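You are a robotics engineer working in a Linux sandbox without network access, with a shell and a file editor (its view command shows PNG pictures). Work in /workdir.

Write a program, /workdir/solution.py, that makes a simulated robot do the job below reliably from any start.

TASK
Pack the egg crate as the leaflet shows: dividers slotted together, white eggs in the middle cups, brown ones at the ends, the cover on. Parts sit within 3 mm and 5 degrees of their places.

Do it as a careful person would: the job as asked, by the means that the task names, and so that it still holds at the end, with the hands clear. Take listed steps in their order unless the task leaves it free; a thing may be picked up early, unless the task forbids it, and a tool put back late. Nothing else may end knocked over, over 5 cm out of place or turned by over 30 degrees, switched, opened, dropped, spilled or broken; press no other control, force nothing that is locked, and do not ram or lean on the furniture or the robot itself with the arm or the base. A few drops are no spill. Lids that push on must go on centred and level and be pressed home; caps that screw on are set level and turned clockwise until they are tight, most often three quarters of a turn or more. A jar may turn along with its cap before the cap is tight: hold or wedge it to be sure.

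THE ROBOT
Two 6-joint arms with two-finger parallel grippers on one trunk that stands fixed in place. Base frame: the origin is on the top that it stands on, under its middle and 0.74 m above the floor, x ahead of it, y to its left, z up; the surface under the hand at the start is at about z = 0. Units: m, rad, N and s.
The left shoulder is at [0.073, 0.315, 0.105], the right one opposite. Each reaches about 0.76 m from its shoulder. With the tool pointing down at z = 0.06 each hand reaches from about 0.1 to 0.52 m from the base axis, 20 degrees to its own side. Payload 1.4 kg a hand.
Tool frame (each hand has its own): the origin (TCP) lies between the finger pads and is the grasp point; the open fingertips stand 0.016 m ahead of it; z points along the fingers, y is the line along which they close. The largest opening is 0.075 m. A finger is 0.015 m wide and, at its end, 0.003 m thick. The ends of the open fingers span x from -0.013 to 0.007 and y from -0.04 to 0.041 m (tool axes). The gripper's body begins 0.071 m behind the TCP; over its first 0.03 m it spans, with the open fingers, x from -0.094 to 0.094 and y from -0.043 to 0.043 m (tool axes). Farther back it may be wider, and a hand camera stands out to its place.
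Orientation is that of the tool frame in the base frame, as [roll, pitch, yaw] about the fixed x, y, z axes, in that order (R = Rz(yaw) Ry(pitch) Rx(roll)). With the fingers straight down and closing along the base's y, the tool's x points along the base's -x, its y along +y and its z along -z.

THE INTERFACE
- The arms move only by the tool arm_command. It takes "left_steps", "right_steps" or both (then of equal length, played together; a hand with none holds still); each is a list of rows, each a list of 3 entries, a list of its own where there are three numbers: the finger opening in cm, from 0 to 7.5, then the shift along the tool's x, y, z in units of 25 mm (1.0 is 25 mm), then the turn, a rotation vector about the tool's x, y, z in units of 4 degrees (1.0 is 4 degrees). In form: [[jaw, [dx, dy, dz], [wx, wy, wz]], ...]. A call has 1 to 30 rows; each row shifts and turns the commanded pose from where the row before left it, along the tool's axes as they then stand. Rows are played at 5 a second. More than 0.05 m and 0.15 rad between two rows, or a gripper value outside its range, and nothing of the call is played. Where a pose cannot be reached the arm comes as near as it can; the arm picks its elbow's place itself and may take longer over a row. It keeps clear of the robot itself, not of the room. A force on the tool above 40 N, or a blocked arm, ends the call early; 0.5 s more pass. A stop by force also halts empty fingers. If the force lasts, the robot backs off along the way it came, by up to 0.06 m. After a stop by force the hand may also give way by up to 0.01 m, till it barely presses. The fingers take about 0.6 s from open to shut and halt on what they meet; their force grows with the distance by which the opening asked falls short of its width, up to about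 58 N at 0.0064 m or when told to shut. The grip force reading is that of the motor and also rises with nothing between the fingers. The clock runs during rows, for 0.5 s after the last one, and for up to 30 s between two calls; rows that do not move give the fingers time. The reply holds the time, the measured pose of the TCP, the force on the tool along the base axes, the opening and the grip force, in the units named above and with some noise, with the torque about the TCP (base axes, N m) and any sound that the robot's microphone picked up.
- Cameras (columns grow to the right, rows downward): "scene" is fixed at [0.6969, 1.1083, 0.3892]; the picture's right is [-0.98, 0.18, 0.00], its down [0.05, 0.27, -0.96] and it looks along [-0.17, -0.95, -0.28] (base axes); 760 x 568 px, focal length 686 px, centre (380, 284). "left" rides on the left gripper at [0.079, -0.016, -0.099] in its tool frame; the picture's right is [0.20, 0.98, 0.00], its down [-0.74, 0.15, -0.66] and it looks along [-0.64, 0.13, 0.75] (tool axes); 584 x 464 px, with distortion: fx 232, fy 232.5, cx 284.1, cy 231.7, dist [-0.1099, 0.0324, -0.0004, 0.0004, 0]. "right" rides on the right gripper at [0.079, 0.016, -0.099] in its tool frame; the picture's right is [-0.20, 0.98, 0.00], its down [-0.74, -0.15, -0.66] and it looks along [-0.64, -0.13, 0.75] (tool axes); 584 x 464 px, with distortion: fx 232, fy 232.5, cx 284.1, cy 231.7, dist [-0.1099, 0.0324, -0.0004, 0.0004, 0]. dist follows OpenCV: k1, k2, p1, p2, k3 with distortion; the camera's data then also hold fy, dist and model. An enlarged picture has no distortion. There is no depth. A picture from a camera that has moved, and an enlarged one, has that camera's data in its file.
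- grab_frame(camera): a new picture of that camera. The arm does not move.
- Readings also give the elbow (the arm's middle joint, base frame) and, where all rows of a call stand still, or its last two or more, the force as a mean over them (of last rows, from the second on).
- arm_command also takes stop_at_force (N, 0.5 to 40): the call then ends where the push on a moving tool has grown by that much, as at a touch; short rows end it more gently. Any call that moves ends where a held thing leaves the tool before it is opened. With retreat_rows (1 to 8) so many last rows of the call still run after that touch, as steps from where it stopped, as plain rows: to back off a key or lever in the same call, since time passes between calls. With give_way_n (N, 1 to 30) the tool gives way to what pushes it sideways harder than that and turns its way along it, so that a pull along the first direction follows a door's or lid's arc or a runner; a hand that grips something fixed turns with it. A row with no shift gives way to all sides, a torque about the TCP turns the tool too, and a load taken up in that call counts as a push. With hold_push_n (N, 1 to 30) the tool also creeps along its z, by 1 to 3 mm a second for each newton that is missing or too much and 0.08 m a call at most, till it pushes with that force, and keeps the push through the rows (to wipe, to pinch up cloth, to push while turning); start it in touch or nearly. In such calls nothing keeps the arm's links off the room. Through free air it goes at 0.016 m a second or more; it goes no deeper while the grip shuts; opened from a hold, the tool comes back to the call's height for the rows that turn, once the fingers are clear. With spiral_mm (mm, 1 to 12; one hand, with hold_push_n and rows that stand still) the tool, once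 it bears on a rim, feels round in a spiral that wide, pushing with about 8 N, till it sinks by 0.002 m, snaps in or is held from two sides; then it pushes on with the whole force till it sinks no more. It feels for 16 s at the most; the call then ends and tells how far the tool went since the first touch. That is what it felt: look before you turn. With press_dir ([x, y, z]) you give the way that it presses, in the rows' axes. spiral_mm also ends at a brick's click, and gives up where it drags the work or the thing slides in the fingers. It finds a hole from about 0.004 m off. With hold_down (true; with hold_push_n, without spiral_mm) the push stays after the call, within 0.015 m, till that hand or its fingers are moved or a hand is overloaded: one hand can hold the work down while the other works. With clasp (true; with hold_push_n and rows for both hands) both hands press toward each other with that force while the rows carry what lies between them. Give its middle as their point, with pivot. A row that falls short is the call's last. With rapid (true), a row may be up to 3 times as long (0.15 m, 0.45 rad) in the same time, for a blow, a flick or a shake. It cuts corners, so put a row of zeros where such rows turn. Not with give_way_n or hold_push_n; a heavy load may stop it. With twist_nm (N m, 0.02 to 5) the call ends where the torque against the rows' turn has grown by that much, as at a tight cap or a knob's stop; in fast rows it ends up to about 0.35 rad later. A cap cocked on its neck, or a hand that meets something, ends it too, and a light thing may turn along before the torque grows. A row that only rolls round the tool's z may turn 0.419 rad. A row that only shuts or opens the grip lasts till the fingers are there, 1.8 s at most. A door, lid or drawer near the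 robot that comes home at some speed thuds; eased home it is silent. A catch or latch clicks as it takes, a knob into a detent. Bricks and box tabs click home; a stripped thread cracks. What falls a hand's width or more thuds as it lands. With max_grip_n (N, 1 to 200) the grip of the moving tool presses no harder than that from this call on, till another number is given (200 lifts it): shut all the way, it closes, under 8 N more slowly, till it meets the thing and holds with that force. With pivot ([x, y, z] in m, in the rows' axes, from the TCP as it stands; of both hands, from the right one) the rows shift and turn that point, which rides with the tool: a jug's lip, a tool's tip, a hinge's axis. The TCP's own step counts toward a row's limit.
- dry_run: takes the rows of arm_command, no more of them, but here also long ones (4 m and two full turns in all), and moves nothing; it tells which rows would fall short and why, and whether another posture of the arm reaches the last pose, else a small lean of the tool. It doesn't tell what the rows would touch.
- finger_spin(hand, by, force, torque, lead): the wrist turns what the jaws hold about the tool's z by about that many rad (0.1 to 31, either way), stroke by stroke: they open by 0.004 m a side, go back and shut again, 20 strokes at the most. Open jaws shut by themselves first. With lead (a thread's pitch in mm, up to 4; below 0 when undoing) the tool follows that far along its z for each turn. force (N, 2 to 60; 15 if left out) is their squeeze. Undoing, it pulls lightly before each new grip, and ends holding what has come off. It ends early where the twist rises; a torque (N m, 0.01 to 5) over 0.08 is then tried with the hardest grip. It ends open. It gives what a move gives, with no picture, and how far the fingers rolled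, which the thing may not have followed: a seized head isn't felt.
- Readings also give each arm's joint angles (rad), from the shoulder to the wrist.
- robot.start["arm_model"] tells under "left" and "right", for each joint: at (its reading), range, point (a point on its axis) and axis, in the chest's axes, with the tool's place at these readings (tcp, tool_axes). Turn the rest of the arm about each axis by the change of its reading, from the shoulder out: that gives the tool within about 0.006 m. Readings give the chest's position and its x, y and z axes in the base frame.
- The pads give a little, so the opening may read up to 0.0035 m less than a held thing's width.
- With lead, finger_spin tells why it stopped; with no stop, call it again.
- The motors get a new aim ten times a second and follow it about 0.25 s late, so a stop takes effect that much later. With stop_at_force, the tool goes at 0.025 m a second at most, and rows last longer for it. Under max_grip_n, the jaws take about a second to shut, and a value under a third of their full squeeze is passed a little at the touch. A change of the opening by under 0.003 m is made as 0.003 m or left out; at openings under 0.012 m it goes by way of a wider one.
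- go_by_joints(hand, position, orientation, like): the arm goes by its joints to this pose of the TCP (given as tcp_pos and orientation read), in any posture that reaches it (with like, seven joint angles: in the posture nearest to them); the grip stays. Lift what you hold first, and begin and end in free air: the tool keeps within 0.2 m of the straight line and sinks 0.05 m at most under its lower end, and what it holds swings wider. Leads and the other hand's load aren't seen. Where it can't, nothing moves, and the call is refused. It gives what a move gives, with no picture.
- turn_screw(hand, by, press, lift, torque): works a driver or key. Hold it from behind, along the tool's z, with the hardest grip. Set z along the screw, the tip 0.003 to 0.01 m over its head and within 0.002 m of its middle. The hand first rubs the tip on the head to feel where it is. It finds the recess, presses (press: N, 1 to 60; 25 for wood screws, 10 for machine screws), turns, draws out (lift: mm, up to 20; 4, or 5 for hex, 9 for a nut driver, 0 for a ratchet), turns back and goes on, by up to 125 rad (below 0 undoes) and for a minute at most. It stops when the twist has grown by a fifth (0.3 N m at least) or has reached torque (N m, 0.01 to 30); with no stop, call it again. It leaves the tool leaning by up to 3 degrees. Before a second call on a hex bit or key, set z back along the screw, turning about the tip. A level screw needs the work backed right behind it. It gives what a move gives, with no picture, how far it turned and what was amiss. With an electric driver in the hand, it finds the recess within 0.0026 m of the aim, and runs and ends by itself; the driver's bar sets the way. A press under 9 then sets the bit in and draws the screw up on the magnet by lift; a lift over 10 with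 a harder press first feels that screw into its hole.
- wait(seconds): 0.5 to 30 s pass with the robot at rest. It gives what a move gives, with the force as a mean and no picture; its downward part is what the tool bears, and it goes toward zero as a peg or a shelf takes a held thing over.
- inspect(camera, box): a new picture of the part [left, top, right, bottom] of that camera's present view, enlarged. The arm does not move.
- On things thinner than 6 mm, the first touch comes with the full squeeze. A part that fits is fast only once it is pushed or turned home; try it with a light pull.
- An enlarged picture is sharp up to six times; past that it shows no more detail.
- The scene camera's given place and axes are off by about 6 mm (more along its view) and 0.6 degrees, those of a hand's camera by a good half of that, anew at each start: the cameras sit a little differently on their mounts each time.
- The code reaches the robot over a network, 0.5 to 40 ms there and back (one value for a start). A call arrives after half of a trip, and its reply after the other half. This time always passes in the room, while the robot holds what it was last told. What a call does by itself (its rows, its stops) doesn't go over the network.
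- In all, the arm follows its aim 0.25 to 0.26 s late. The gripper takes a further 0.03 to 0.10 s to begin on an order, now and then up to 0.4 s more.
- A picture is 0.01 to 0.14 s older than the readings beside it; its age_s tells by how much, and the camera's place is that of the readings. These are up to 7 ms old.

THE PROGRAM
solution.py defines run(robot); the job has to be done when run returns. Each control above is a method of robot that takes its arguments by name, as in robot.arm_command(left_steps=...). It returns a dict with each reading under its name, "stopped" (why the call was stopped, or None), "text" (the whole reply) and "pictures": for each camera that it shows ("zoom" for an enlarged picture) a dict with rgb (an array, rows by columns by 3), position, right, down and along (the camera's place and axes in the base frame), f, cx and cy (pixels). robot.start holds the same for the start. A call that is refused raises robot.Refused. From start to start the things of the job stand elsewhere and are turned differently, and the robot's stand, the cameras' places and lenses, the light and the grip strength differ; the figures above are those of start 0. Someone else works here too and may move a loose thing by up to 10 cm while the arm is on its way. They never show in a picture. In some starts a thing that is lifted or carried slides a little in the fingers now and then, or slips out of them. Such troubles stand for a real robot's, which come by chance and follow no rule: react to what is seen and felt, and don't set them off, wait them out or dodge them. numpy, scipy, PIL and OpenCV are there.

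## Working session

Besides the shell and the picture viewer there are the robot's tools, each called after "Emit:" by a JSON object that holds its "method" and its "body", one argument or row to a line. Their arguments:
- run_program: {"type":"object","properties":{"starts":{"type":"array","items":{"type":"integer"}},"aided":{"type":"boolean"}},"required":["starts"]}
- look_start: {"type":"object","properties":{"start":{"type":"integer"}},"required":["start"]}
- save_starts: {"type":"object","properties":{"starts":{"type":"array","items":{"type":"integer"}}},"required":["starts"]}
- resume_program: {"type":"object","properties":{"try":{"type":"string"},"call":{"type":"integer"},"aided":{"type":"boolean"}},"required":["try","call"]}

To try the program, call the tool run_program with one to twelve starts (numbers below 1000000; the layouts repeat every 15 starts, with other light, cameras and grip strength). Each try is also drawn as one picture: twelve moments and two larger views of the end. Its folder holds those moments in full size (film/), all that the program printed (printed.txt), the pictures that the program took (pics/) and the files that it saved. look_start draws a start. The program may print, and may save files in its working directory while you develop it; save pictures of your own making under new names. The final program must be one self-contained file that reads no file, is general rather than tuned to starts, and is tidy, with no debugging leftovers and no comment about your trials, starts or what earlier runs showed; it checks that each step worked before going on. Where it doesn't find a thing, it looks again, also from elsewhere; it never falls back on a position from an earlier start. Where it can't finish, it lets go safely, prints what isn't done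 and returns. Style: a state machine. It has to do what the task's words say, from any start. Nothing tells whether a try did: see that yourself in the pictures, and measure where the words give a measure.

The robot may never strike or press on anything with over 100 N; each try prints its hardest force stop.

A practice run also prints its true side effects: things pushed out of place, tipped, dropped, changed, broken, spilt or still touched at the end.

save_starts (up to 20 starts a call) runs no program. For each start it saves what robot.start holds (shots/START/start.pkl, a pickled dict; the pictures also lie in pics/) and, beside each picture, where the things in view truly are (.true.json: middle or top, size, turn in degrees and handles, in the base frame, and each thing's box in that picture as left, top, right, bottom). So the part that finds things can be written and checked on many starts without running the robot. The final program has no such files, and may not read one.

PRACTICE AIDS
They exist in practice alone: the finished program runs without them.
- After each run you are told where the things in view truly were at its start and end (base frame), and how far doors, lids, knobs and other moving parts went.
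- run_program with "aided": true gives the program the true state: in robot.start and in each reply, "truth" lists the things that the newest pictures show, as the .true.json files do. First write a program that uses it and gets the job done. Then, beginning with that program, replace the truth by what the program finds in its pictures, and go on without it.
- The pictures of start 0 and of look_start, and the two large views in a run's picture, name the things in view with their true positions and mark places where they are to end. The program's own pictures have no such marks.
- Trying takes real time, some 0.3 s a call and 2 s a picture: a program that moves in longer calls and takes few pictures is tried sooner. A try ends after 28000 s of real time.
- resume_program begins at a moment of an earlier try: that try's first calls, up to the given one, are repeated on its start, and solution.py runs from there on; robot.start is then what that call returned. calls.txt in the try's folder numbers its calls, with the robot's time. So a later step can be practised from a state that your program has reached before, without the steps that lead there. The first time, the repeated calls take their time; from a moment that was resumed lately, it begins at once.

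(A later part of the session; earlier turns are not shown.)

```bash
cd /workdir && wc -l src/* && cat dev/build.sh && cat src/14_job.py
```

```text
    89 src/01_geom.py
   199 src/02_shape.py
   239 src/03_view.py
    89 src/04_parts.py
   138 src/05_robot.py
   145 src/06_map.py
   293 src/07_arm.py
   144 src/08_world.py
   106 src/09_find.py
   238 src/10_survey.py
   226 src/11_plan.py
   128 src/12_scout.py
   263 src/13_hands.py
   201 src/14_job.py
  2498 total
#!/bin/sh
# usage: build.sh [extra dev files]
cd /workdir; cat src/[01]*.py "$@" > solution.py; python3 -m py_compile solution.py && wc -l solution.py


# ---------------------------------------------------------------- the job

# Setbacks allowed since a thing last reached its goal: of one kind, and in all.
MOST_ALIKE, MOST_SETBACKS = 4, 10
MOST_STEPS, MOST_RESEATS = 300, 10


class Job:
    """The state machine: each state is a method that returns the next state."""

    def __init__(self, robot):
        self.world = World(robot)
        self.survey, self.planner = Survey(self.world), Planner(self.world)
        self.scout = Scout(self.world, self.survey)
        self.hands = Hands(self.world, self.survey, self.scout)
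        self.plan, self.arm = None, None
        self.setbacks, self.unfound, self.reseats, self.inspected = [], None, 0, False

    def run(self):
        state = self.search
        for step in itertools.count():
            try:
                state = state()
            except (Setback, self.world.robot.Refused) as trouble:
                print(f"Setback: {trouble}.")
                self.setbacks.append(str(trouble))
                state = None if state == self.retire else self.recover
            if state is None:
                return self.report()
            if self.stalled(0 if state == self.choose else 2) or step > MOST_STEPS:
                state = self.retire

    def stalled(self, grace):
        alike = max(map(self.setbacks.count, self.setbacks), default=0)
        return len(self.setbacks) > MOST_SETBACKS + grace or alike > MOST_ALIKE + grace

    def open_goals(self):
        return [goal for goal in self.world.goals if not self.fills(self.world.occupant(goal), goal)]

    def strays(self):
        return [egg for egg in self.world.named(*EGGS) if egg in self.survey.strays]

    def fills(self, thing, goal):
        return thing is not None and goal in self.world.goals and thing.name == goal.kind

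    def free(self, places, thing):
        return [(place, 0.0) for place in places if place.kind in (thing.name, "egg" * (thing.name in EGGS))
                and self.world.occupant(place) is None]

    def covered(self):
        """Tells whether the cover has fallen on the crate."""
        cover, crate = self.world.cover, self.world.crate
        return cover.known and cover.fallen and crate.body().distance(apply(cover.T, cover.shape.points), 30 * MM).min() < 10 * MM

    def plan_for(self, thing):
        """A plan that takes a thing to its goal, or to a rest from which it gets there more easily."""
        world, planner, goals = self.world, self.planner, self.free(self.world.goals, thing)
        plan = planner.direct(thing, goals)
        if plan and (plan.cost < EASY or thing.name not in EGGS):
            return plan
        rests = self.free(world.cups + world.slots, thing) + goals * (thing.name in EGGS)
        if thing is world.cover and planner.can_take(thing):
            rests = planner.table_spots(self.scout.views_toward(thing))
        return cheapest([plan, planner.by_way_of(thing, rests, goals)])

    # ---- states

    def search(self):
        """Looks about until every thing is found, or there is nowhere left to look from."""
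        for view in self.scout.views(self.arm):
            self.survey.take_in(view)
            if not self.survey.missing():
                break
        self.unfound = self.survey.missing()
        for thing in self.world.named(*DIVIDERS):
            self.judge(thing)
        return self.choose

    def choose(self):
        """Decides on the next thing to move, in the leaflet's order."""
        world, goals = self.world, self.open_goals()
        if self.arm and self.arm.load:
            return self.put
        if not goals:
            return self.retire
        if self.survey.missing() != self.unfound:
            return self.search
        if self.covered():
            return self.uncover
        if not world.crate.known:
            self.unfound = None
            raise Setback("the crate isn't found")
        kind = goals[0].kind
        if kind == "cover" and not self.inspected:
            return self.inspect
        if kind in EGGS and self.strays():
            return self.examine
        things = [thing for thing in world.named(*(EGG_COUNT if kind in EGGS else [kind]))
                  if thing.known and not self.fills(thing, thing.place)]
        things.sort(key=lambda thing: (thing.place is not None, thing.name != "white"))
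        for thing in things:
            self.plan = self.plan_for(thing)
            if self.plan:
                return self.take
        if kind == "cover" and things:
            return self.drag
        self.unfound = None
        self.survey.strays.update(things)
        raise Setback(f"no {kind} one can be brought to its place")

    def examine(self):
        egg = self.strays()[0]
        self.scout.examine(egg)
        self.judge(egg)
        return self.choose

    def take(self):
        self.arm = self.plan.arm
        try:
            self.hands.take(self.plan)
        except Setback:
            self.planner.failed.append(self.plan.thing.T @ self.plan.hold)
            raise
        return self.put

    def put(self):
        world, arm, handling, load = self.world, self.arm, self.plan.handling, self.arm.load
        places = [(self.plan.place, 0.0)] + [(place, 2.0) for place, _ in self.free(world.goals, load) if self.plan.place in world.goals]
        places += [(place, 6.0) for place, _ in self.free(world.cups + world.slots, load)]
        seat = self.planner.seat(arm, handling, [entry for entry in places if entry[0].holder.known])
        if seat is None:
            self.planner.failed.append(self.plan.origin @ self.plan.hold)
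            self.hands.put_back(self.plan)
            raise Setback(f"there is no way to put the {load.name} one in")
        self.inspected &= load is world.cover
        self.hands.put(self.plan, *seat)
        self.judge(load)
        if self.fills(load, load.place):
            self.setbacks.clear()
        return self.choose

    def judge(self, thing):
        """Takes a thing's place from it if it doesn't sit well there, so that it is put in anew."""
        if thing.place in self.world.goals and not sits(thing, thing.place) and self.reseats < MOST_RESEATS:
            print(f"The {thing.name} one doesn't sit well.")
            thing.place, self.reseats = None, self.reseats + 1

    def uncover(self):
        """Sets a fallen cover aside, so that what lies under it can be looked over."""
        cover, self.inspected = self.world.cover, False
        spots = self.planner.table_spots(self.scout.views_toward(cover))
        self.plan = self.planner.by_way_of(cover, spots, self.free(self.world.goals, cover))
        if self.plan is None:
            cover.found = False
            raise Setback("the cover can't be taken off the crate")
        return self.take

    def drag(self):
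        self.arm, hook, pull = self.planner.hook()
        self.hands.drag(self.arm, hook, pull)
        return self.choose

    def inspect(self):
        """Looks the packed crate over from two sides before the cover goes on."""
        world, crate = self.world, self.world.crate
        for egg in world.named(*EGGS):
            egg.loosen(about(spread(0.0, 4 * DEG), -EGG_PIVOT))
        for self.arm in self.scout.visit(crate, crate.at + Z * 38 * MM, 2):
            self.hands.look(self.arm.camera, crate, *world.contents(crate), enlarge=True, dim=False)
        for thing in world.contents(crate):
            self.judge(thing)
        self.inspected = True
        return self.choose

    def recover(self):
        """Finds out what the hand still holds and gets it clear."""
        arm, backed = self.arm, [arm for arm in self.world.arms if arm.back_off()]
        if arm is not None:
            if arm.load and not self.hands.holds(arm, self.plan.handling):
                arm.load.lose()
                arm.load = None
            if arm.at[2] < 0.12 and arm not in backed:
                self.hands.lift(arm, 50 * MM)
        return self.choose

    def retire(self):
        """Leaves the hands empty and clear."""
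        if self.arm is not None:
            if self.arm.load:
                self.hands.put_back(self.plan)
            self.scout.raise_arm(self.arm)

    def report(self):
        left = [goal.kind for goal in self.open_goals()]
        print(f"Not done: {', '.join(left)} not in place." if left else "The crate is packed.")


def run(robot):
    Job(robot).run()
```

```bash
cd /workdir && cat src/10_survey.py
```

```text
# ---------------------------------------------------------------- the survey

BALL = EggShape(BROWN, 24 * MM, 24 * MM, 0.0)
PERCHES = mm(*itertools.product(range(-114, 115, 6), range(-72, 73, 6), [37]))
PUSHED, MISREAD = resting(12 * MM, 6 * DEG), spread(8 * MM, 2 * DEG)
LEANING = spread(mm(15, 15, 10), 8 * DEG)
# How a divider may stand in or on its slot, along its own axes.
ASKEW = spread(mm(4, 0.7, 5), np.array([3, 4, 0.7]) * DEG)
# The share of its edges that must show for a thing to count as found.
PROOF = {"leaflet": 0.7, "cover": 0.55, "crate": 0.6, "board": 0.5, "rack": 0.55}


def along_ray(view, point, share):
    """Doubt about a point's distance from the camera."""
    ray = np.r_[point - view.eye, 0, 0, 0] * share
    return np.outer(ray, ray)


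def in_sight(eye, point, bodies):
    return cast_all(bodies, eye, unit(point - eye)[None])[0][0] > np.linalg.norm(point - eye)


class Stance:
    """A guess at how an egg rests, with the support that the views so far give it. On the table it stands
    or lies; `perched` on the board or the crate it may point any way."""

    def __init__(self, T, perched, doubt=spread(4 * MM, 14 * DEG), support=0.0):
        self.T, self.perched, self.doubt, self.support = T, perched, doubt, support

    @staticmethod
    def all_at(point, perched):
        tilts = ((0, 1), (35, 6), (70, 8), (105, 8), (140, 6), (175, 1)) if perched else ((0, 1), (84, 8))
        return [Stance(pose(turn(Z * 2 * math.pi * k / count) @ turn(Y * tilt * DEG), point), perched)
                for tilt, count in tilts for k in range(count)]

    @property
    def merit(self):
        tilt = angle(self.T[:3, 2], Z)
        if self.perched:
            return self.support - 0.03 * tilt - 0.25 * max(0, tilt - 100 * DEG)
        return self.support - 0.5 * max(0, min(tilt, abs(tilt - 90 * DEG) - 15 * DEG))

    def refined(self, view, shape, others, stray=2 * MM):
        """The guess after this view; on the table, set down along the line of sight."""
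        doubt = self.doubt + spread([stray, stray, 2 * MM], 2 * DEG) + along_ray(view, self.T[:3, 3], 0.03)
        fit = search_pose(view, Body(shape, self.T), doubt, others)
        if fit.info is None:
            return self
        axis, point = fit.T[:3, 2], fit.T[:3, 3]
        R = turn(Z * math.atan2(axis[1], axis[0])) @ turn(Y * angle(axis, Z))
        if not self.perched:
            point = view.on_level(view.project(point), -shape.support(-R[2:])[0] @ R[2])
        shift, doubt = mm(4, 4, 4 if self.perched else 1), np.linalg.inv(np.linalg.inv(doubt) + fit.info / 9)
        return Stance(pose(R, point), self.perched, block_diag(np.diag(shift ** 2), doubt[3:, 3:]), self.support + fit.support)


class Survey:
    """Finds the things in whatever views it is given. `strays` are eggs that have been seen from one side only."""

    def __init__(self, world):
        self.world, self.strays = world, set()

    def missing(self):
        world = self.world
        names = [thing.name for thing in world.things if not thing.found and thing.name not in EGGS]
        return names + [kind for kind, count in EGG_COUNT.items() for _ in range(count - len(world.named(kind)))]

    def eggs_missing(self):
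        return any(name in EGGS for name in self.missing())

    def take_in(self, view):
        world = self.world
        if view.camera is not world.scene and view.camera.arm.load is None:
            world.observe(view, view.camera.arm)
        if world.cover.fallen and not world.cover.found and not self.find_fallen(view, world.cover):
            return
        for thing in reversed(world.large):
            if thing.known and thing.holder is Table:
                self.follow(view, thing)
        tones = Tones(view, world.occluders(view))
        for thing in world.large:
            if not thing.found and self.find(tones, thing):
                view.T = view.camera.T
                tones = Tones(view, world.occluders(view))
        if world.board.known and world.named("egg"):
            self.count_eggs(tones)
        for holder in (world.crate, world.rack):
            if holder.known and set(DIVIDERS) & set(self.missing()):
                self.count_dividers(view.camera, holder)
        view.T = view.camera.T
        if self.eggs_missing() and not world.named("egg"):
            self.find_perched(view)
        if len(world.named(*EGGS)) < sum(EGG_COUNT.values()):
            self.find_strays(Tones(view, world.occluders(view)))
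        if not self.eggs_missing():
            world.things = [thing for thing in world.things if thing.name != "egg"]

    # ---- the large things

    def follow(self, view, thing, dim=False):
        """Keeps up with a large thing, and tells whether it shows. A loose one counts as missing once it is
        seen not to be there. Less of it has to show where it is `dim`, in the shadow of the hand."""
        world, least = self.world, PROOF[thing.name] - (0.3 if dim else 0.1)
        if thing in (world.board, world.rack):
            return world.observe(view, thing, least, None if dim or view.camera is world.scene else MISREAD)
        seen = world.observe(view, thing, least, PUSHED)
        if seen is False:
            seen = thing.found = self.confirm(view.camera, thing, thing.T, world.chart.doubt(thing, view.camera) + PUSHED)
        return seen

    def find(self, tones, thing):
        world, view = self.world, tones.view
        shape, others = world.whole(thing), world.occluders(view)
        two_sided = thing is world.leaflet or thing is not world.board and world.contents(thing)
        azimuths = tuple((np.arange(30 if two_sided else 15) + 0.5) * 12 * DEG)
        fits = []
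        for _, T in likely_poses(tones, shape, self.level(thing), azimuths, 15 * MM, 0.3)[:4]:
            if thing is world.crate and two_sided and T[:3, 0] @ thing.T[:3, 0] < 0:
                T = T @ flat(0, 0, math.pi)
            doubt = spread(mm(10, 10, 3), np.array([1.5, 1.5, 6]) * DEG) + along_ray(view, T[:3, 3], 0.05)
            fits.append(search_pose(view, Body(shape, T), doubt, others))
            if fits[-1].support > 0.8 and thing is not world.rack:
                break
        fits = [fit for fit in fits if fit.support > PROOF[thing.name] - 0.15 and fit.count > 100]
        for fit in sorted(fits, key=lambda fit: -fit.support)[:2]:
            doubt = spread(2 * MM, 1.5 * DEG) + along_ray(view, fit.T[:3, 3], 0.02)
            if self.confirm(view.camera, thing, fit.T, doubt):
                return True
        return False

    def find_fallen(self, view, thing):
        """Looks for a thing about where it fell, and wherever else its outline shows. It may lean on something."""
        others, azimuths = self.world.occluders(view), tuple((np.arange(15) + 0.5) * 12 * DEG)
        starts = [flat(*(thing.at[:2] + aside), yaw_of(thing.T)) for aside in mm((0, 0), (45, 0), (-45, 0), (0, 45), (0, -45))]
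        starts += [T for _, T in likely_poses(Tones(view, others), thing.shape, 0.0, azimuths, 15 * MM, 0.3)[:4]]
        fits = [search_pose(view, Body(thing.shape, shifted(T, Z * 10 * MM)), LEANING, others) for T in starts]
        best = max(fits, key=lambda fit: fit.count * fit.support)
        doubt = spread(2 * MM, 1.5 * DEG) + along_ray(view, best.T[:3, 3], 0.02)
        return best.support > PROOF[thing.name] - 0.15 and self.confirm(view.camera, thing, best.T, doubt)

    def level(self, thing):
        return CRATE_FEET if thing is self.world.crate else 0.0

    def confirm(self, camera, thing, T, doubt):
        """Looks for a large thing about pose T in an enlarged view, and enters it if it is there."""
        world = self.world
        body = Body(world.whole(thing), T)
        view = world.picture(camera, body)
        others = world.occluders(view, thing, *world.contents(thing))
        fit = search_pose(view, body, doubt, others)
        if thing is world.rack:
            flipped = search_pose(view, Body(body.shape, T @ flat(0, 0, math.pi)), doubt, others)
            fit = max(fit, flipped, key=lambda fit: fit.support)
        else:
            fit = world.fit_alone(view, thing, fit.T, doubt, others)
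        if fit.support < PROOF[thing.name] or fit.count < 100 or angle(fit.T[:3, 2], Z) > (45 if thing.fallen else 8) * DEG:
            return False
        if thing.fallen:
            thing.put(Table, fit.T, spread(0.1, 20 * DEG))
        else:
            thing.put(Table, flat(*fit.T[:2, 3], yaw_of(fit.T), self.level(thing)), resting(0.1, 20 * DEG))
        world.accept(view, thing, fit)
        return True

    def count_dividers(self, camera, holder):
        """Looks for lost dividers in the free slots of the crate or the rack."""
        world = self.world
        view = world.picture(camera, Body(world.whole(holder), holder.T), 60 * MM)
        for slot in world.slots + world.goals if world.observe(view, holder, 0.4) else ():
            lost = [thing for thing in world.things if thing.name == slot.kind in DIVIDERS and not thing.found]
            if lost and slot.holder is holder and not world.occupant(slot):
                fit = search_pose(view, Body(lost[0].shape, slot.T), turned(ASKEW, slot.T), world.occluders(view))
                if fit.support > 0.55 and fit.count > 80:
                    lost[0].put(holder, inv(holder.T) @ fit.T, spread(1.5 * MM, 1 * DEG), slot)

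    # ---- the eggs

    def colour_of(self, view, point, table):
        """Tells a white egg from a brown one by the colour about its middle."""
        spots = point + np.cross(unit(point - view.eye), DRAWS[:40, :3]) * 5 * MM + Z * 6 * MM
        colours = sample(view.smooth(1.0), view.project(spots)[None])[0] - table
        return "brown" if np.median(colours[:, 1:].sum(1)) > 0.68 else "white"

    def count_eggs(self, tones):
        """Settles what is in those cups of the board that show well."""
        world, board = self.world, self.world.board
        cups = [stand_in.place for stand_in in world.named("egg")]
        if not any(tones.view.inside(tones.view.project(cup.T[:3, 3]), 20) for cup in cups):
            return
        view = world.picture(tones.view.camera, Body(world.whole(board), board.T), 30 * MM)
        if not world.observe(view, board, 0.4):
            return
        for cup in sorted(cups, key=lambda cup: np.linalg.norm(cup.T[:3, 3] - view.eye)):
            stand_in, middle = world.occupant(cup), cup.T[:3, 3]
            others, colour = world.occluders(view, stand_in), self.colour_of(view, middle, tones.table)
            if not view.inside(view.project(middle), 20) or not in_sight(view.eye, middle + Z * 6 * MM, others):
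                continue
            fit = search_pose(view, Body(SHAPES[colour], cup.T), spread(1 * MM, 3 * DEG), others)
            full = fit.support > 0.55 and fit.count > 22 and colour in self.missing()
            if full or fit.support < 0.3 and fit.expected >= 30:
                world.things.remove(stand_in)
            if full:
                world.seat(world.add(colour), cup, cup.offset)

    def find_strays(self, tones):
        taken = []
        for _, T in likely_poses(tones, BALL, 24 * MM, (math.pi,), 6 * MM, 0.45)[:4]:
            point = T[:3, 3]
            kind = self.colour_of(tones.view, point, tones.table)
            if kind in self.missing() and all(np.linalg.norm(point - other) > 40 * MM for other in taken):
                taken.append(point)
                self.confirm_egg(tones.view.camera, kind, point, Table)

    def find_perched(self, view):
        """Looks for lost eggs anywhere on the board and the crate."""
        world = self.world
        for holder, kind in itertools.product((world.board, world.crate), EGG_COUNT):
            if holder.known and kind in self.missing():
                tones = Tones(view, world.occluders(view, world.board, world.crate))
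                points = apply(holder.T, PERCHES)
                discs = points[:, None] + np.cross(unit(points - view.eye)[:, None], unit(DRAWS[:50, :3])) * 19 * MM
                scores = tones.shell(kind, discs).mean(1)
                if scores.max() > 0.4:
                    self.confirm_egg(view.camera, kind, points[scores.argmax()], holder)

    def confirm_egg(self, camera, kind, point, holder):
        """Looks for an egg about a point in an enlarged view, and enters it if it is there."""
        world = self.world
        view = world.picture(camera, Body(BALL, pose(p=point)))
        others = world.occluders(view)
        guesses = [guess.refined(view, SHAPES[kind], others) for guess in Stance.all_at(point, holder is not Table)]
        best = max(guesses, key=lambda guess: guess.merit)
        if best.support > 0.6:
            egg = world.add(kind)
            egg.put(holder, inv(holder.T) @ best.T, turned(best.doubt + spread(mm(5, 5, 0), 3 * DEG), inv(holder.T)))
            self.strays.add(egg)
```

```bash
cd /workdir && cat src/08_world.py src/12_scout.py src/13_hands.py
```

```text
# ---------------------------------------------------------------- the scene

FIT_DOUBT = spread(0.15 * MM, 0.06 * DEG)
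EGGS, DIVIDERS = ("brown", "white", "egg"), ("long", "short")
EGG_PIVOT = mm(0, 0, -7.8)


def leaning(axes):
    """The pose on its cup of an egg with these axes."""
    return pose(axes, -EGG_PIVOT[2] * axes[:, 2] * (1, 1, 0))


def seat_doubt(kind, T, placed):
    """How closely a thing at pose T follows its slot or cup. An egg tilts about a point under its middle."""
    if kind in DIVIDERS:
        return turned(spread(mm(0.5 if placed else 1, 0.4, 0.2), np.array([0.7 if placed else 2, 0.1, 0.5]) * DEG), T)
    if kind in EGGS:
        tilt = 3 * DEG + angle(T[:3, 2], Z) / 5 if placed else 1 * DEG
        return about(spread(0.15 * MM, tilt), T[:3, :3] @ -EGG_PIVOT)
    return resting(1 * MM, 0.5 * DEG)


class World:
    """The robot, its cameras and the things that it knows of. Until a cup of the egg board has been
    seen, a stand-in "egg" sits in it."""

    def __init__(self, robot):
        self.robot, self.chart, self.things = robot, Map(), []
        self.scene = SceneCamera(robot, self.chart)
        self.arms = [Arm(robot, self.chart, name) for name in SIDES]
        self.large = [self.add(name) for name in ("leaflet", "cover", "crate", "board", "rack")]
        self.leaflet, self.cover, self.crate, self.board, self.rack = self.large
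        self.slots = [Place(self.rack, kind, T) for kind, T in RACK_SLOTS]
        self.cups = [Place(self.board, "egg", pose(p=cup)) for cup in BOARD_CUPS]
        self.goals = [Place(self.crate, kind, T) for kind, T in CRATE_SLOTS]
        self.goals += [Place(self.crate, "brown" if cup[0] else "white", pose(p=cup)) for cup in CRATE_CUPS]
        self.goals.append(Place(self.crate, "cover", pose(p=Z * FLOOR_Z)))
        for place in self.slots + self.cups:
            self.seat(self.add(place.kind), place, place.offset)

    def add(self, name):
        self.things.append(Thing(self.chart, name))
        return self.things[-1]

    def seat(self, thing, place, T, placed=False):
        thing.put(place.holder, T, seat_doubt(thing.name, T, placed), place)

    def named(self, *names):
        return [thing for thing in self.things if thing.name in names and thing.found]

    def occupant(self, place):
        return next((thing for thing in self.things if thing.place is place and thing.found), None)

    def other(self, arm):
        return self.arms[arm is self.arms[0]]

    def contents(self, thing):
        return [other for other in self.things if other.holder is thing and other.found]

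    def whole(self, thing):
        """The shape of a thing with all that sits in it."""
        parts = [Body(part.shape, part.offset) for part in self.contents(thing)]
        return Group([Body(thing.shape, np.eye(4)), *parts]) if parts else thing.shape

    def bodies(self, *but):
        return [thing.body() for thing in self.things if thing.known and thing not in but]

    def standing(self, *but):
        """All that stands still: the things, the trunk and, once it is known, the wall that the robot faces."""
        walls = []
        for fixture in (self.board, self.rack):
            if fixture.known:
                back = fixture.T[:3, 1] * np.sign(fixture.T[0, 1])
                foot = fixture.at + back * FROM_WALL[fixture.name]
                walls.append(Body(WALL, flat(foot[0], foot[1], math.atan2(back[1], back[0]))))
        return self.bodies(*but) + TRUNK + walls[:1]

    def obstacles(self, arm, *but):
        """What this arm and its load must keep clear of."""
        return self.standing(arm.load, *but) + self.other(arm).bodies(ARM_SPACING)

    def occluders(self, view, *but):
        bodies = self.bodies(*but) + TRUNK
        for arm in self.arms:
            if arm.camera is not view.camera:
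                bodies += arm.bodies()
            elif arm not in but:
                bodies.append(arm.body())
        return bodies

    def picture(self, camera, body=None, margin=20 * MM):
        """A new view; with a body, enlarged to show just that."""
        if body is None:
            return camera.took(View(self.robot.grab_frame(camera=camera.name)["pictures"][camera.name]))
        whole = copy.copy(camera.whole)
        whole.T = camera.T
        corners = apply(body.T, body.shape.corners)
        pixels, size = whole.project(corners), np.array([whole.width, whole.height])
        low, high = np.clip(pixels.min(0), 0, size), np.clip(pixels.max(0), 0, size)
        half = size / 2 * np.clip(((high - low + 2 * margin * whole.scale(corners.mean(0))) / size).max(), 1 / 6, 1)
        middle = np.clip((low + high) / 2, half, size - half)
        box = [int(value) for value in (*(middle - half), *(middle + half))]
        return camera.took(View(self.robot.inspect(camera=camera.name, box=box)["pictures"]["zoom"]))

    def search(self, view, frame, extra=0.0):
        """Finds a thing or a hand in a view, within its doubt and this much more."""
        view.T = view.camera.T
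        doubt = self.chart.doubt(frame, view.camera) + extra
        body, contents = frame.body(), [] if frame in self.arms else self.contents(frame)
        others = self.occluders(view, frame, *contents)
        if not contents:
            return search_pose(view, body, doubt, others)
        T = search_pose(view, Body(self.whole(frame), body.T), doubt, others).T
        return self.fit_alone(view, frame, T, doubt, others)

    def fit_alone(self, view, thing, T, doubt, others):
        """Fits a thing that lies about pose T by its own edges, without those of its contents."""
        others = others + [Body(part.shape, T @ part.offset) for part in self.contents(thing)]
        return fit_pose(view, Body(thing.shape, T), 2 * doubt, others, reaches=(2, 1.5))

    def accept(self, view, frame, fit, jump=None):
        """Enters a fit into the map. A thing that lies well outside its doubt is taken to have made a `jump`;
        if it is screwed down, the hand has."""
        noise = np.linalg.inv(fit.info + np.linalg.inv(spread(0.1, 1.0)))
        miss, noise = gap(frame.T, fit.T) + noise @ fit.pull, 9 * noise + FIT_DOUBT
        if jump is not None and miss @ np.linalg.solve(self.chart.doubt(frame, view.camera) + noise, miss) > 25:
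            (view.camera.arm if frame in (self.board, self.rack) else frame).loosen(jump)
        self.chart.update(frame, view.camera, miss, noise)
        view.T = view.camera.T

    def observe(self, view, frame, least=0.5, jump=None):
        """Measures a thing or a hand in a view; tells whether it is there, or None if the view can't tell."""
        fit = self.search(view, frame)
        if jump is not None and fit.support < least + 0.2 and fit.expected:
            wider = self.search(view, frame, jump)
            lowest = [apply(T, frame.shape.points)[:, 2].min() for T in (wider.T, frame.place.T)] if frame.place else (0, 0)
            sunk = lowest[0] < lowest[1] - 2 * MM
            fit = wider if wider.support > max(fit.support, least) + 0.12 and not sunk else fit
        if fit.support >= least:
            self.accept(view, frame, fit, jump)
            return True
        return False if fit.expected >= (30 if frame.name in EGGS else 120) else None


# ---------------------------------------------------------------- going to look

# Arms and headings (in degrees) from which the table is looked over.
LOOKOUTS = ((0, -15), (0, -65), (1, 60), (0, 35), (1, 5), (1, 110), (1, -50), (0, 85), (0, -110))
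# A point beyond the open fingers that the hand's camera sees well.
BEFORE_THE_HAND = mm(-15, 0, 133)
ELBOW_ROOM = 60 * MM


class Scout:
    """Takes the hands to where they work, or to where their cameras see what is needed."""

    def __init__(self, world, survey):
        self.world, self.survey = world, survey

    def aloft(self, arm, heading, tilt, back=0.45):
        """The tool's pose high over the arm's base, looking toward a heading; None if there is no room for it."""
        posture = np.array([heading, -back, math.pi - tilt - CRANK - 1.42 + back, 1.42, 0, 0])
        tool = arm.true_for(forward_kinematics(posture, arm.side)[0])
        return tool if arm.clearance(tool[None], WIDEST, self.world.standing(arm.load))[0] > 25 * MM else None

    def raise_arm(self, arm, heading=None, tilt=20 * DEG):
        """Brings the hand aloft; tells whether it could."""
        heading = inverse_kinematics(arm.read, arm.side)[0] if heading is None else heading
        tool = self.aloft(arm, heading, tilt if self.world.leaflet.known else max(tilt, 35 * DEG))
        return tool is not None and arm.travel(tool, self.world.obstacles(arm))

    def reach(self, arm, goal):
        """Takes a hand to a pose, the other arm making room if it has to; tells whether there was a way."""
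        world, other = self.world, self.world.other(arm)
        tools = np.array([shifted(goal, Z * height) for height in (ELBOW_ROOM, -ELBOW_ROOM / 2)])

        def room(tool):
            return arm.clearance(tools, WIDEST, other.bodies(ARM_SPACING, tool), arm.load_points(), 2 * ELBOW_ROOM, table=False).min()

        if room(other.T) >= ELBOW_ROOM and arm.travel(goal, world.obstacles(arm)):
            return True
        aside = [self.aloft(other, other.side * heading * DEG, 20 * DEG, back)
                 for heading in range(-30, 136, 15) for back in (0.15, 0.3, 0.45)]
        aside = sorted((tool for tool in aside if tool is not None), key=lambda tool: 0.02 * distance_between(tool, other.T) - room(tool))
        any(other.travel(tool, world.obstacles(other)) for tool in aside[:4])
        return arm.travel(goal, world.obstacles(arm))

    def views(self, first=None):
        """View after view of the table: from where the cameras are, from the lookouts and into the nooks."""
        world = self.world
        if first is not None:
            yield world.picture(first.camera)
        yield world.picture(world.scene)
        for tilt in (20, 42, 0):
            for index, heading in LOOKOUTS:
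                arm = world.arms[index]
                if arm.at[2] < 0.2:
                    self.raise_arm(arm)
                if self.raise_arm(arm, (heading + tilt - 20) * DEG, tilt * DEG):
                    yield world.picture(arm.camera)
            for nook in self.nooks() if tilt == 20 and self.survey.eggs_missing() else ():
                yield from (world.picture(arm.camera) for arm in self.visit(None, nook, 1))

    def nooks(self):
        """Points beside the large things, where an egg may have rolled to."""
        for thing in self.world.large:
            half = thing.shape.corners.max(0) + 8 * MM
            for side in ((0.5, -1), (-0.5, -1), (0, 1), (1, 0), (-1, 0)) if thing.known else ():
                yield apply(thing.T, np.r_[half[:2] * side, 8 * MM])

    def views_toward(self, thing):
        """Views of the table between a thing and the nearer arm."""
        world = self.world
        arm = min(world.arms, key=lambda arm: np.linalg.norm(thing.at - shoulder(arm.side)))
        toward = thing.at - shoulder(arm.side)
        for aside in (0, 35 * DEG * arm.side):
            if self.raise_arm(arm, math.atan2(toward[1], toward[0]) + aside, 8 * DEG):
                view = world.picture(arm.camera)
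                for other in (world.crate, world.rack):
                    world.observe(view, other)
                yield view
        yield world.picture(world.scene)

    def visit(self, thing, middle, count):
        """Takes a hand in turn to so many places from which it sees a thing from different sides."""
        world, options, sides = self.world, [], []
        bodies = world.standing(thing, *world.contents(thing))
        for arm, tilt in itertools.product(world.arms, (25 * DEG, 10 * DEG, 40 * DEG)):
            yaws = np.arange(24) * 15 * DEG
            tools = np.array([pose(down(yaw, tilt), middle) @ pose(p=-BEFORE_THE_HAND) for yaw in yaws])
            room = np.minimum(slack(arm.joints(tools)), 0.4)
            for k in np.flatnonzero((room > 0.12) & (arm.clearance(tools, WIDEST, [*world.standing(), PARKED[-arm.side]]) > 28 * MM)):
                if in_sight((tools[k] @ arm.camera.mount.value)[:3, 3], middle, bodies):
                    options.append((abs(tilt - 25 * DEG) - room[k] + 0.3 * (arm.side < 0), yaws[k], arm, tools[k]))
        while options and len(sides) < count:
            def cost(option):
                alike = [math.cos(option[1] - side) ** 2 for side in sides]
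                return option[0] + 1.5 * (max(alike) if sides else -abs(math.sin(option[1] - usual)) / 2)

            usual = math.atan2(*np.mean([(math.sin(o[1]), math.cos(o[1])) for o in options], axis=0))
            _, yaw, arm, tool = options.pop(int(np.argmin([cost(option) for option in options])))
            arm.jaw = WIDEST
            if self.reach(arm, tool):
                sides.append(yaw)
                yield arm
            else:
                options = [option for option in options if option[2] is not arm or math.cos(option[1] - yaw) < 0.8]

    def examine(self, egg):
        """Finds out from two sides how an egg rests, and in which cup if in any."""
        world, holder, views = self.world, egg.holder, 0
        guesses = Stance.all_at(egg.at, holder is not Table)
        for arm in self.visit(egg, egg.at, 2):
            if holder is not Table:
                self.survey.follow(world.picture(arm.camera), holder, dim=True)
            view, views = world.picture(arm.camera, Body(BALL, egg.T), 35 * MM), views + 1
            others, stray = world.occluders(view, egg), 9 * MM if holder is Table else 4 * MM
            for guess in guesses:
                guess.T = pose(guess.T[:3, :3], egg.at)
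            guesses = [guess.refined(view, egg.shape, others, stray) for guess in guesses]
            best = max(guesses, key=lambda guess: guess.merit)
            egg.put(holder, inv(holder.T) @ best.T, turned(best.doubt + spread(mm(4, 4, 0), 2 * DEG), inv(holder.T)))
            if best.support < 0.45 * views:
                egg.found = False
                raise Setback(f"the {egg.name} egg isn't where it was")
        self.survey.strays.discard(egg)
        for cup in world.cups + world.goals:
            if cup.holder is holder and cup.kind in EGGS and np.linalg.norm((cup.T[:3, 3] - egg.at)[:2]) < 14 * MM:
                axes = egg.offset[:3, :3]
                egg.put(holder, cup.offset @ leaning(axes), spread(1.5 * MM, 4 * DEG), cup)


# ---------------------------------------------------------------- taking and putting

# How a thing may lie in the fingers when they have shut, and how it may slide later; about the TCP.
GRIPPED = {"flat": spread(mm(1, 0.3, 1), np.array([0.6, 0.7, 0.3]) * DEG), "round": spread(mm(1, 0.5, 1), 2 * DEG)}
SLID = {"flat": spread(mm(4, 0.3, 4), np.array([1, 5, 0.4]) * DEG), "round": spread(mm(4, 0.5, 4), 8 * DEG)}
KNOCKED, TILTED = spread(mm(3, 3, 4), 6 * DEG), spread(1 * MM, 8 * DEG)
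JOSTLED = resting(1 * MM, 0.3 * DEG)
# The height over its seat at which a thing may first touch, and how widely it feels round when blocked.
ENTRY = {"long": 19 * MM, "short": 26 * MM, "cover": 20 * MM}
DITHER = {"long": (1 * MM, 0.9 * MM, 0.55 * DEG), "short": (1 * MM, 0.9 * MM, 0.9 * DEG),
          "cover": (6 * MM, 6 * MM, 2 * DEG)}
# The angle to the line of sight at which a divider shows well enough.
FACING = 35 * DEG
# Multiples of these numbers fill a box evenly.
STRIDES = np.array([0.8192, 0.671, 0.5497])
PECKS = (0, 0, 0.2, 0.4, 0.6, 0.8, 1, 0.5, 1, 1)
RIM, PUSH, BEARING = WALL_Z - FLOOR_Z, 3.5 * MM, 1.8


def build(thing):
    return "round" if thing.name in EGGS else "flat"


def slide(load):
    """How a thing may have slid in the fingers, along the base axes."""
    return turned(about(SLID[build(load)], load.offset[:3, 3]), load.holder.T)


def misfit(thing, place):
    """The distance and the angle by which a thing is off a place."""
    off = inv(place.T) @ thing.T
    spin = 0 if thing.name in EGGS else abs(math.remainder(yaw_of(off), math.pi))
    return np.linalg.norm(off[:3, 3]), max(angle(off[:3, 2], Z), spin)


def sits(thing, place):
    distance, tilt = misfit(thing, place)
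    return distance < 2.6 * MM and tilt < 3.5 * DEG


class Hands:
    """Takes things up and puts them down, looking as it goes."""

    def __init__(self, world, survey, scout):
        self.world, self.survey, self.scout = world, survey, scout
        self.pecks = 0

    def look(self, camera, *things, enlarge=False, dim=True):
        """Measures these things in a new view; it is a setback if one has gone, or doesn't show in good light."""
        world, things = self.world, [thing for thing in things if thing is not Table]
        view = world.picture(camera, Body(Group([thing.body() for thing in things]), np.eye(4)) if enlarge else None)
        for thing in things:
            if thing in world.arms:
                world.observe(view, thing)
                continue
            if thing.holder in world.arms:
                world.observe(view, thing, 0.42, slide(thing))
                continue
            if thing in world.large and thing.holder is Table:
                seen = self.survey.follow(view, thing, dim)
            elif thing.name in DIVIDERS and thing.holder is world.crate:
                # Deep in its grooves it shows too little to be missed; only a clear fit counts.
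                seen = world.observe(view, thing, 0.5, turned(ASKEW, thing.T)) or None
            elif thing.name in DIVIDERS:
                seen = world.observe(view, thing, 0.42, turned(ASKEW, thing.T))
                thing.found = seen is not False or dim
            else:
                seen = world.observe(view, thing, 0.35, KNOCKED)
                thing.found = seen is not False or thing is world.cover
            if not thing.found or seen is False and not dim:
                raise Setback(f"the {thing.name} one isn't where it was")

    def glance(self, egg):
        """Adds the scene camera's view of an egg, whose tilt toward the hand's camera hardly shows in that."""
        world = self.world
        world.observe(world.picture(world.scene, egg.body()), egg, 0.6, TILTED)

    def show(self, arm, holder):
        """Lets the scene camera measure a large load, since the hand's camera sees only its near part.
        A divider is turned for that if it would show edge on."""
        world, load, start = self.world, arm.load, arm.T
        sight = load.at - world.scene.T[:3, 3]
        facing = math.remainder(yaw_of(load.T) - math.atan2(sight[1], sight[0]), math.pi)
        yaws = sorted((FACING - facing, -FACING - facing), key=abs) * (load.name in DIVIDERS and abs(facing) < 0.75 * FACING)
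        goals = (nudged(load.T, np.r_[0, 0, 10 * MM, 0, 0, yaw]) @ inv(load.offset) for yaw in yaws)
        moved = any(arm.travel(arm.hovering(goal, 0.0)[0], world.obstacles(arm)) for goal in goals)
        if moved:
            self.look(arm.camera, holder)
        self.look(world.scene, holder, load, enlarge=True)
        world.observe(world.picture(arm.camera), load, 0.42)
        if moved:
            arm.move(start)

    def hover(self, arm, above, height, *things):
        """Goes to a height over a pose that goes with these things, and sees to it that it still does
        and that the robot would let the hand come down."""
        planned = above(height)
        if self.scout.reach(arm, planned):
            self.look(arm.camera, *things, dim=False)
            if distance_between(planned, above(height)) > 25 * MM:
                raise Setback("things have moved")
            if not arm.barred([arm.read_for(above(share * height)) for share in (1, 0.5, 0, -0.05)]):
                arm.settle(above(height), 3.5 * MM, 1.2 * DEG, 2)
                return
        arm.refused.append(above(0))
        raise Setback(f"the {arm.name} arm finds no free way")

    def lift(self, arm, height):
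        arm.move(arm.hovering(arm.T, height)[0], 12 * MM)

    def holds(self, arm, handling):
        return max(handling.width - 5 * MM, 0.4 * MM) < arm.width < handling.width + 4 * MM

    def take(self, plan):
        arm, thing, handling = plan.arm, plan.thing, plan.handling

        def above(height):
            return arm.hovering(thing.T @ plan.hold, height)[0]

        if thing.name in EGGS and angle(thing.T[:3, 2], Z) > 5 * DEG:
            self.glance(thing)
        arm.jaw = handling.opening
        self.hover(arm, above, handling.lift, arm, thing.holder, thing)
        arm.move(above(2 * MM))
        self.look(arm.camera, thing.holder, thing)
        arm.settle(above(0), 1.2 * MM, 0.7 * DEG, 4)
        # Shutting centres the thing, and squares it if it is flat.
        off = gap(np.eye(4), inv(arm.T) @ above(0)) * ((1, 0, 1, 0, 1, 0) if build(thing) == "flat" else (1, 0, 1, 1, 1, 1))
        in_hand = nudged(np.eye(4), off) @ inv(plan.hold)
        arm.grip(0, handling.force)
        if not self.holds(arm, handling):
            arm.grip(handling.opening)
            thing.loosen(turned(ASKEW, thing.T) if thing.name in DIVIDERS else KNOCKED)
            raise Setback(f"the grip on the {thing.name} one failed")
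        thing.put(arm, in_hand, about(GRIPPED[build(thing)], in_hand[:3, 3]))
        arm.load, thing.fallen = thing, False
        self.lift(arm, handling.lift + 5 * MM)
        if not self.holds(arm, handling):
            raise Setback(f"the {thing.name} one slipped")
        self.look(arm.camera, thing)

    def put(self, plan, place, spin):
        """Puts the load in a place. Where it doesn't go in, the hand looks anew at how it holds it."""
        world, arm, load, handling, holder = self.world, plan.arm, plan.thing, plan.handling, place.holder
        entry = ENTRY.get(place.kind, 4 * MM)

        def above(height):
            return arm.hovering(place.T @ spin @ inv(load.offset), height, place.T[:3, 3])[0]

        self.hover(arm, above, handling.lift_for(place), holder, *[load] * (load.name in EGGS))
        if load.name in EGGS:
            self.glance(load)
        else:
            self.show(arm, holder)
        arm.move(above(entry + 5 * MM), 12 * MM)
        arm.settle(above(entry + 5 * MM), 1.5 * MM, 0.5 * DEG, 2)
        if place.kind in ENTRY:
            arm.swoop(arm.aim)
        self.look(arm.camera, holder, *[load] * (load.name not in DIVIDERS))
        if not self.holds(arm, handling):
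            raise Setback(f"the {load.name} one slipped")
        leeway = 15 * MM if holder is Table else 4 * MM
        if not (self.peck(arm, place, spin) if place.kind in ENTRY else self.set_down(arm, place.T @ spin, leeway)):
            self.lift(arm, handling.lift_for(place))
            load.loosen(slide(load))
            if holder is world.crate:
                holder.loosen(JOSTLED)
            raise Setback(f"the {load.name} one doesn't go in")
        arm.load = None
        world.seat(load, place, place.offset @ spin, placed=True)
        arm.grip(handling.release)
        self.lift(arm, handling.lift)
        self.look(arm.camera, holder, load)

    def put_back(self, plan):
        """Sets the load down where it was taken, or else where it is."""
        arm = plan.arm
        arm.travel(arm.hovering(plan.origin @ inv(plan.thing.offset), plan.handling.lift)[0], self.world.obstacles(arm))
        self.set_down(arm, shifted(plan.thing.T, Z * (plan.origin[2, 3] - plan.thing.at[2])), 15 * MM, 40)
        arm.load, plan.thing.found = None, False
        arm.grip(plan.handling.opening)
        self.lift(arm, plan.handling.lift)

    def steer(self, arm, miss, drop):
        """The aim that corrects this much of the load's pose and lies so far under the hand."""
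        load = arm.load
        aim = nudged(arm.aim, gap(arm.T, nudged(load.T, miss * (1, 1, 0, 1, 1, 1)) @ inv(load.offset)))
        aim[2, 3] = arm.read[2, 3] - drop
        return aim

    def set_down(self, arm, seat, leeway, steps=8):
        """Lowers the load until it bears lightly; tells whether that is within the leeway of its seat."""
        stalls = 0
        for _ in range(steps):
            before = arm.load.at[2]
            aim = self.steer(arm, 0.6 * gap(arm.load.T, seat), 6.5 * MM)
            arm.play([between(arm.aim, aim, 0.5), aim, aim])
            stalls = stalls + 1 if before - arm.load.at[2] < 1.2 * MM else 0
            if stalls and arm.load.at[2] - seat[2, 3] < (4 * MM if stalls < 3 else leeway):
                arm.rise(3 * MM)
                return True
        return False

    def peck(self, arm, place, spin):
        """Brings the load down on a narrow seat. Where it is blocked, the hand looks how far off it is
        and comes down anew; the longer that fails, the wider it feels round."""
        world, load, aside = self.world, arm.load, np.eye(4)
        lag, gain = np.clip(arm.read[2, 3] - arm.aim[2, 3], 0, 5 * MM), np.full(6, 0.8)
        idle = arm.force[2]
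        for width in PECKS:
            seat, before, self.pecks = place.T @ spin, aside, self.pecks + 1
            aside = flat(*(self.pecks * STRIDES % 1 * 2 - 1) * DITHER[load.name] * width)
            miss = gain * gap(load.T, seat @ before) + gap(seat @ before, seat @ aside)
            arm.swoop(self.steer(arm, miss, load.at[2] - seat[2, 3] - RIM + PUSH + lag))
            height = self.push_on(arm, seat @ aside, lag, idle)
            if height < 4 * MM:
                arm.rise(arm.read[2, 3] - arm.aim[2, 3] - lag)
                return True
            if height < RIM - PUSH:
                # One end has gone in alone, so the load has turned in the fingers.
                break
            place.holder.loosen(JOSTLED / 9)
            world.observe(world.picture(arm.camera), place.holder, 0.3)
            gain = np.array([0.45, 0.45, 0, 0, 0, 0.7])
        return False

    def push_on(self, arm, seat, lag, idle):
        """Pushes the load down, lightly near the rim, until it stops and bears; tells its height over the seat.
        While the force stays near its idle reading, it is the joints' friction that holds the hand back."""
        before, height, extras = RIM, arm.load.at[2] - seat[2, 3], 0
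        while height > -1 * MM:
            if before - height < 1.2 * MM:
                if arm.force[2] - idle > BEARING or extras == 2:
                    break
                extras += 1
            push = np.interp(height, (RIM / 3, RIM - PUSH), (3 * PUSH, PUSH)) + extras * 1.5 * MM
            aim = self.steer(arm, 0.4 * gap(arm.load.T, seat), push + lag)
            arm.play([shifted(aim, Z * push / 3), aim, aim])
            before, height = height, arm.load.at[2] - seat[2, 3]
        return height

    def drag(self, arm, hook, pull):
        """Hooks the shut fingers into the cover's top and draws it nearer."""
        cover = self.world.cover

        def above(height):
            return arm.hovering(cover.T @ hook, height)[0]

        arm.jaw = 0.0
        self.hover(arm, above, 40 * MM, cover)
        arm.move(above(18 * MM))
        self.look(arm.camera, cover)
        arm.settle(above(18 * MM), 1.5 * MM, 1 * DEG, 3)
        arm.move(above(0), 6 * MM)
        arm.settle(above(0), 2 * MM, 1.5 * DEG, 2)
        start = arm.at
        arm.shift(np.r_[pull, 0, 0, 0], 6 * MM)
        cover.put(Table, shifted(cover.T, 0.85 * (arm.at - start) * (1, 1, 0)), resting(10 * MM, 6 * DEG))
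        arm.shift(np.r_[-6 * MM * unit(pull), 0, 0, 0])
        self.lift(arm, 45 * MM)
        self.look(arm.camera, cover)
```

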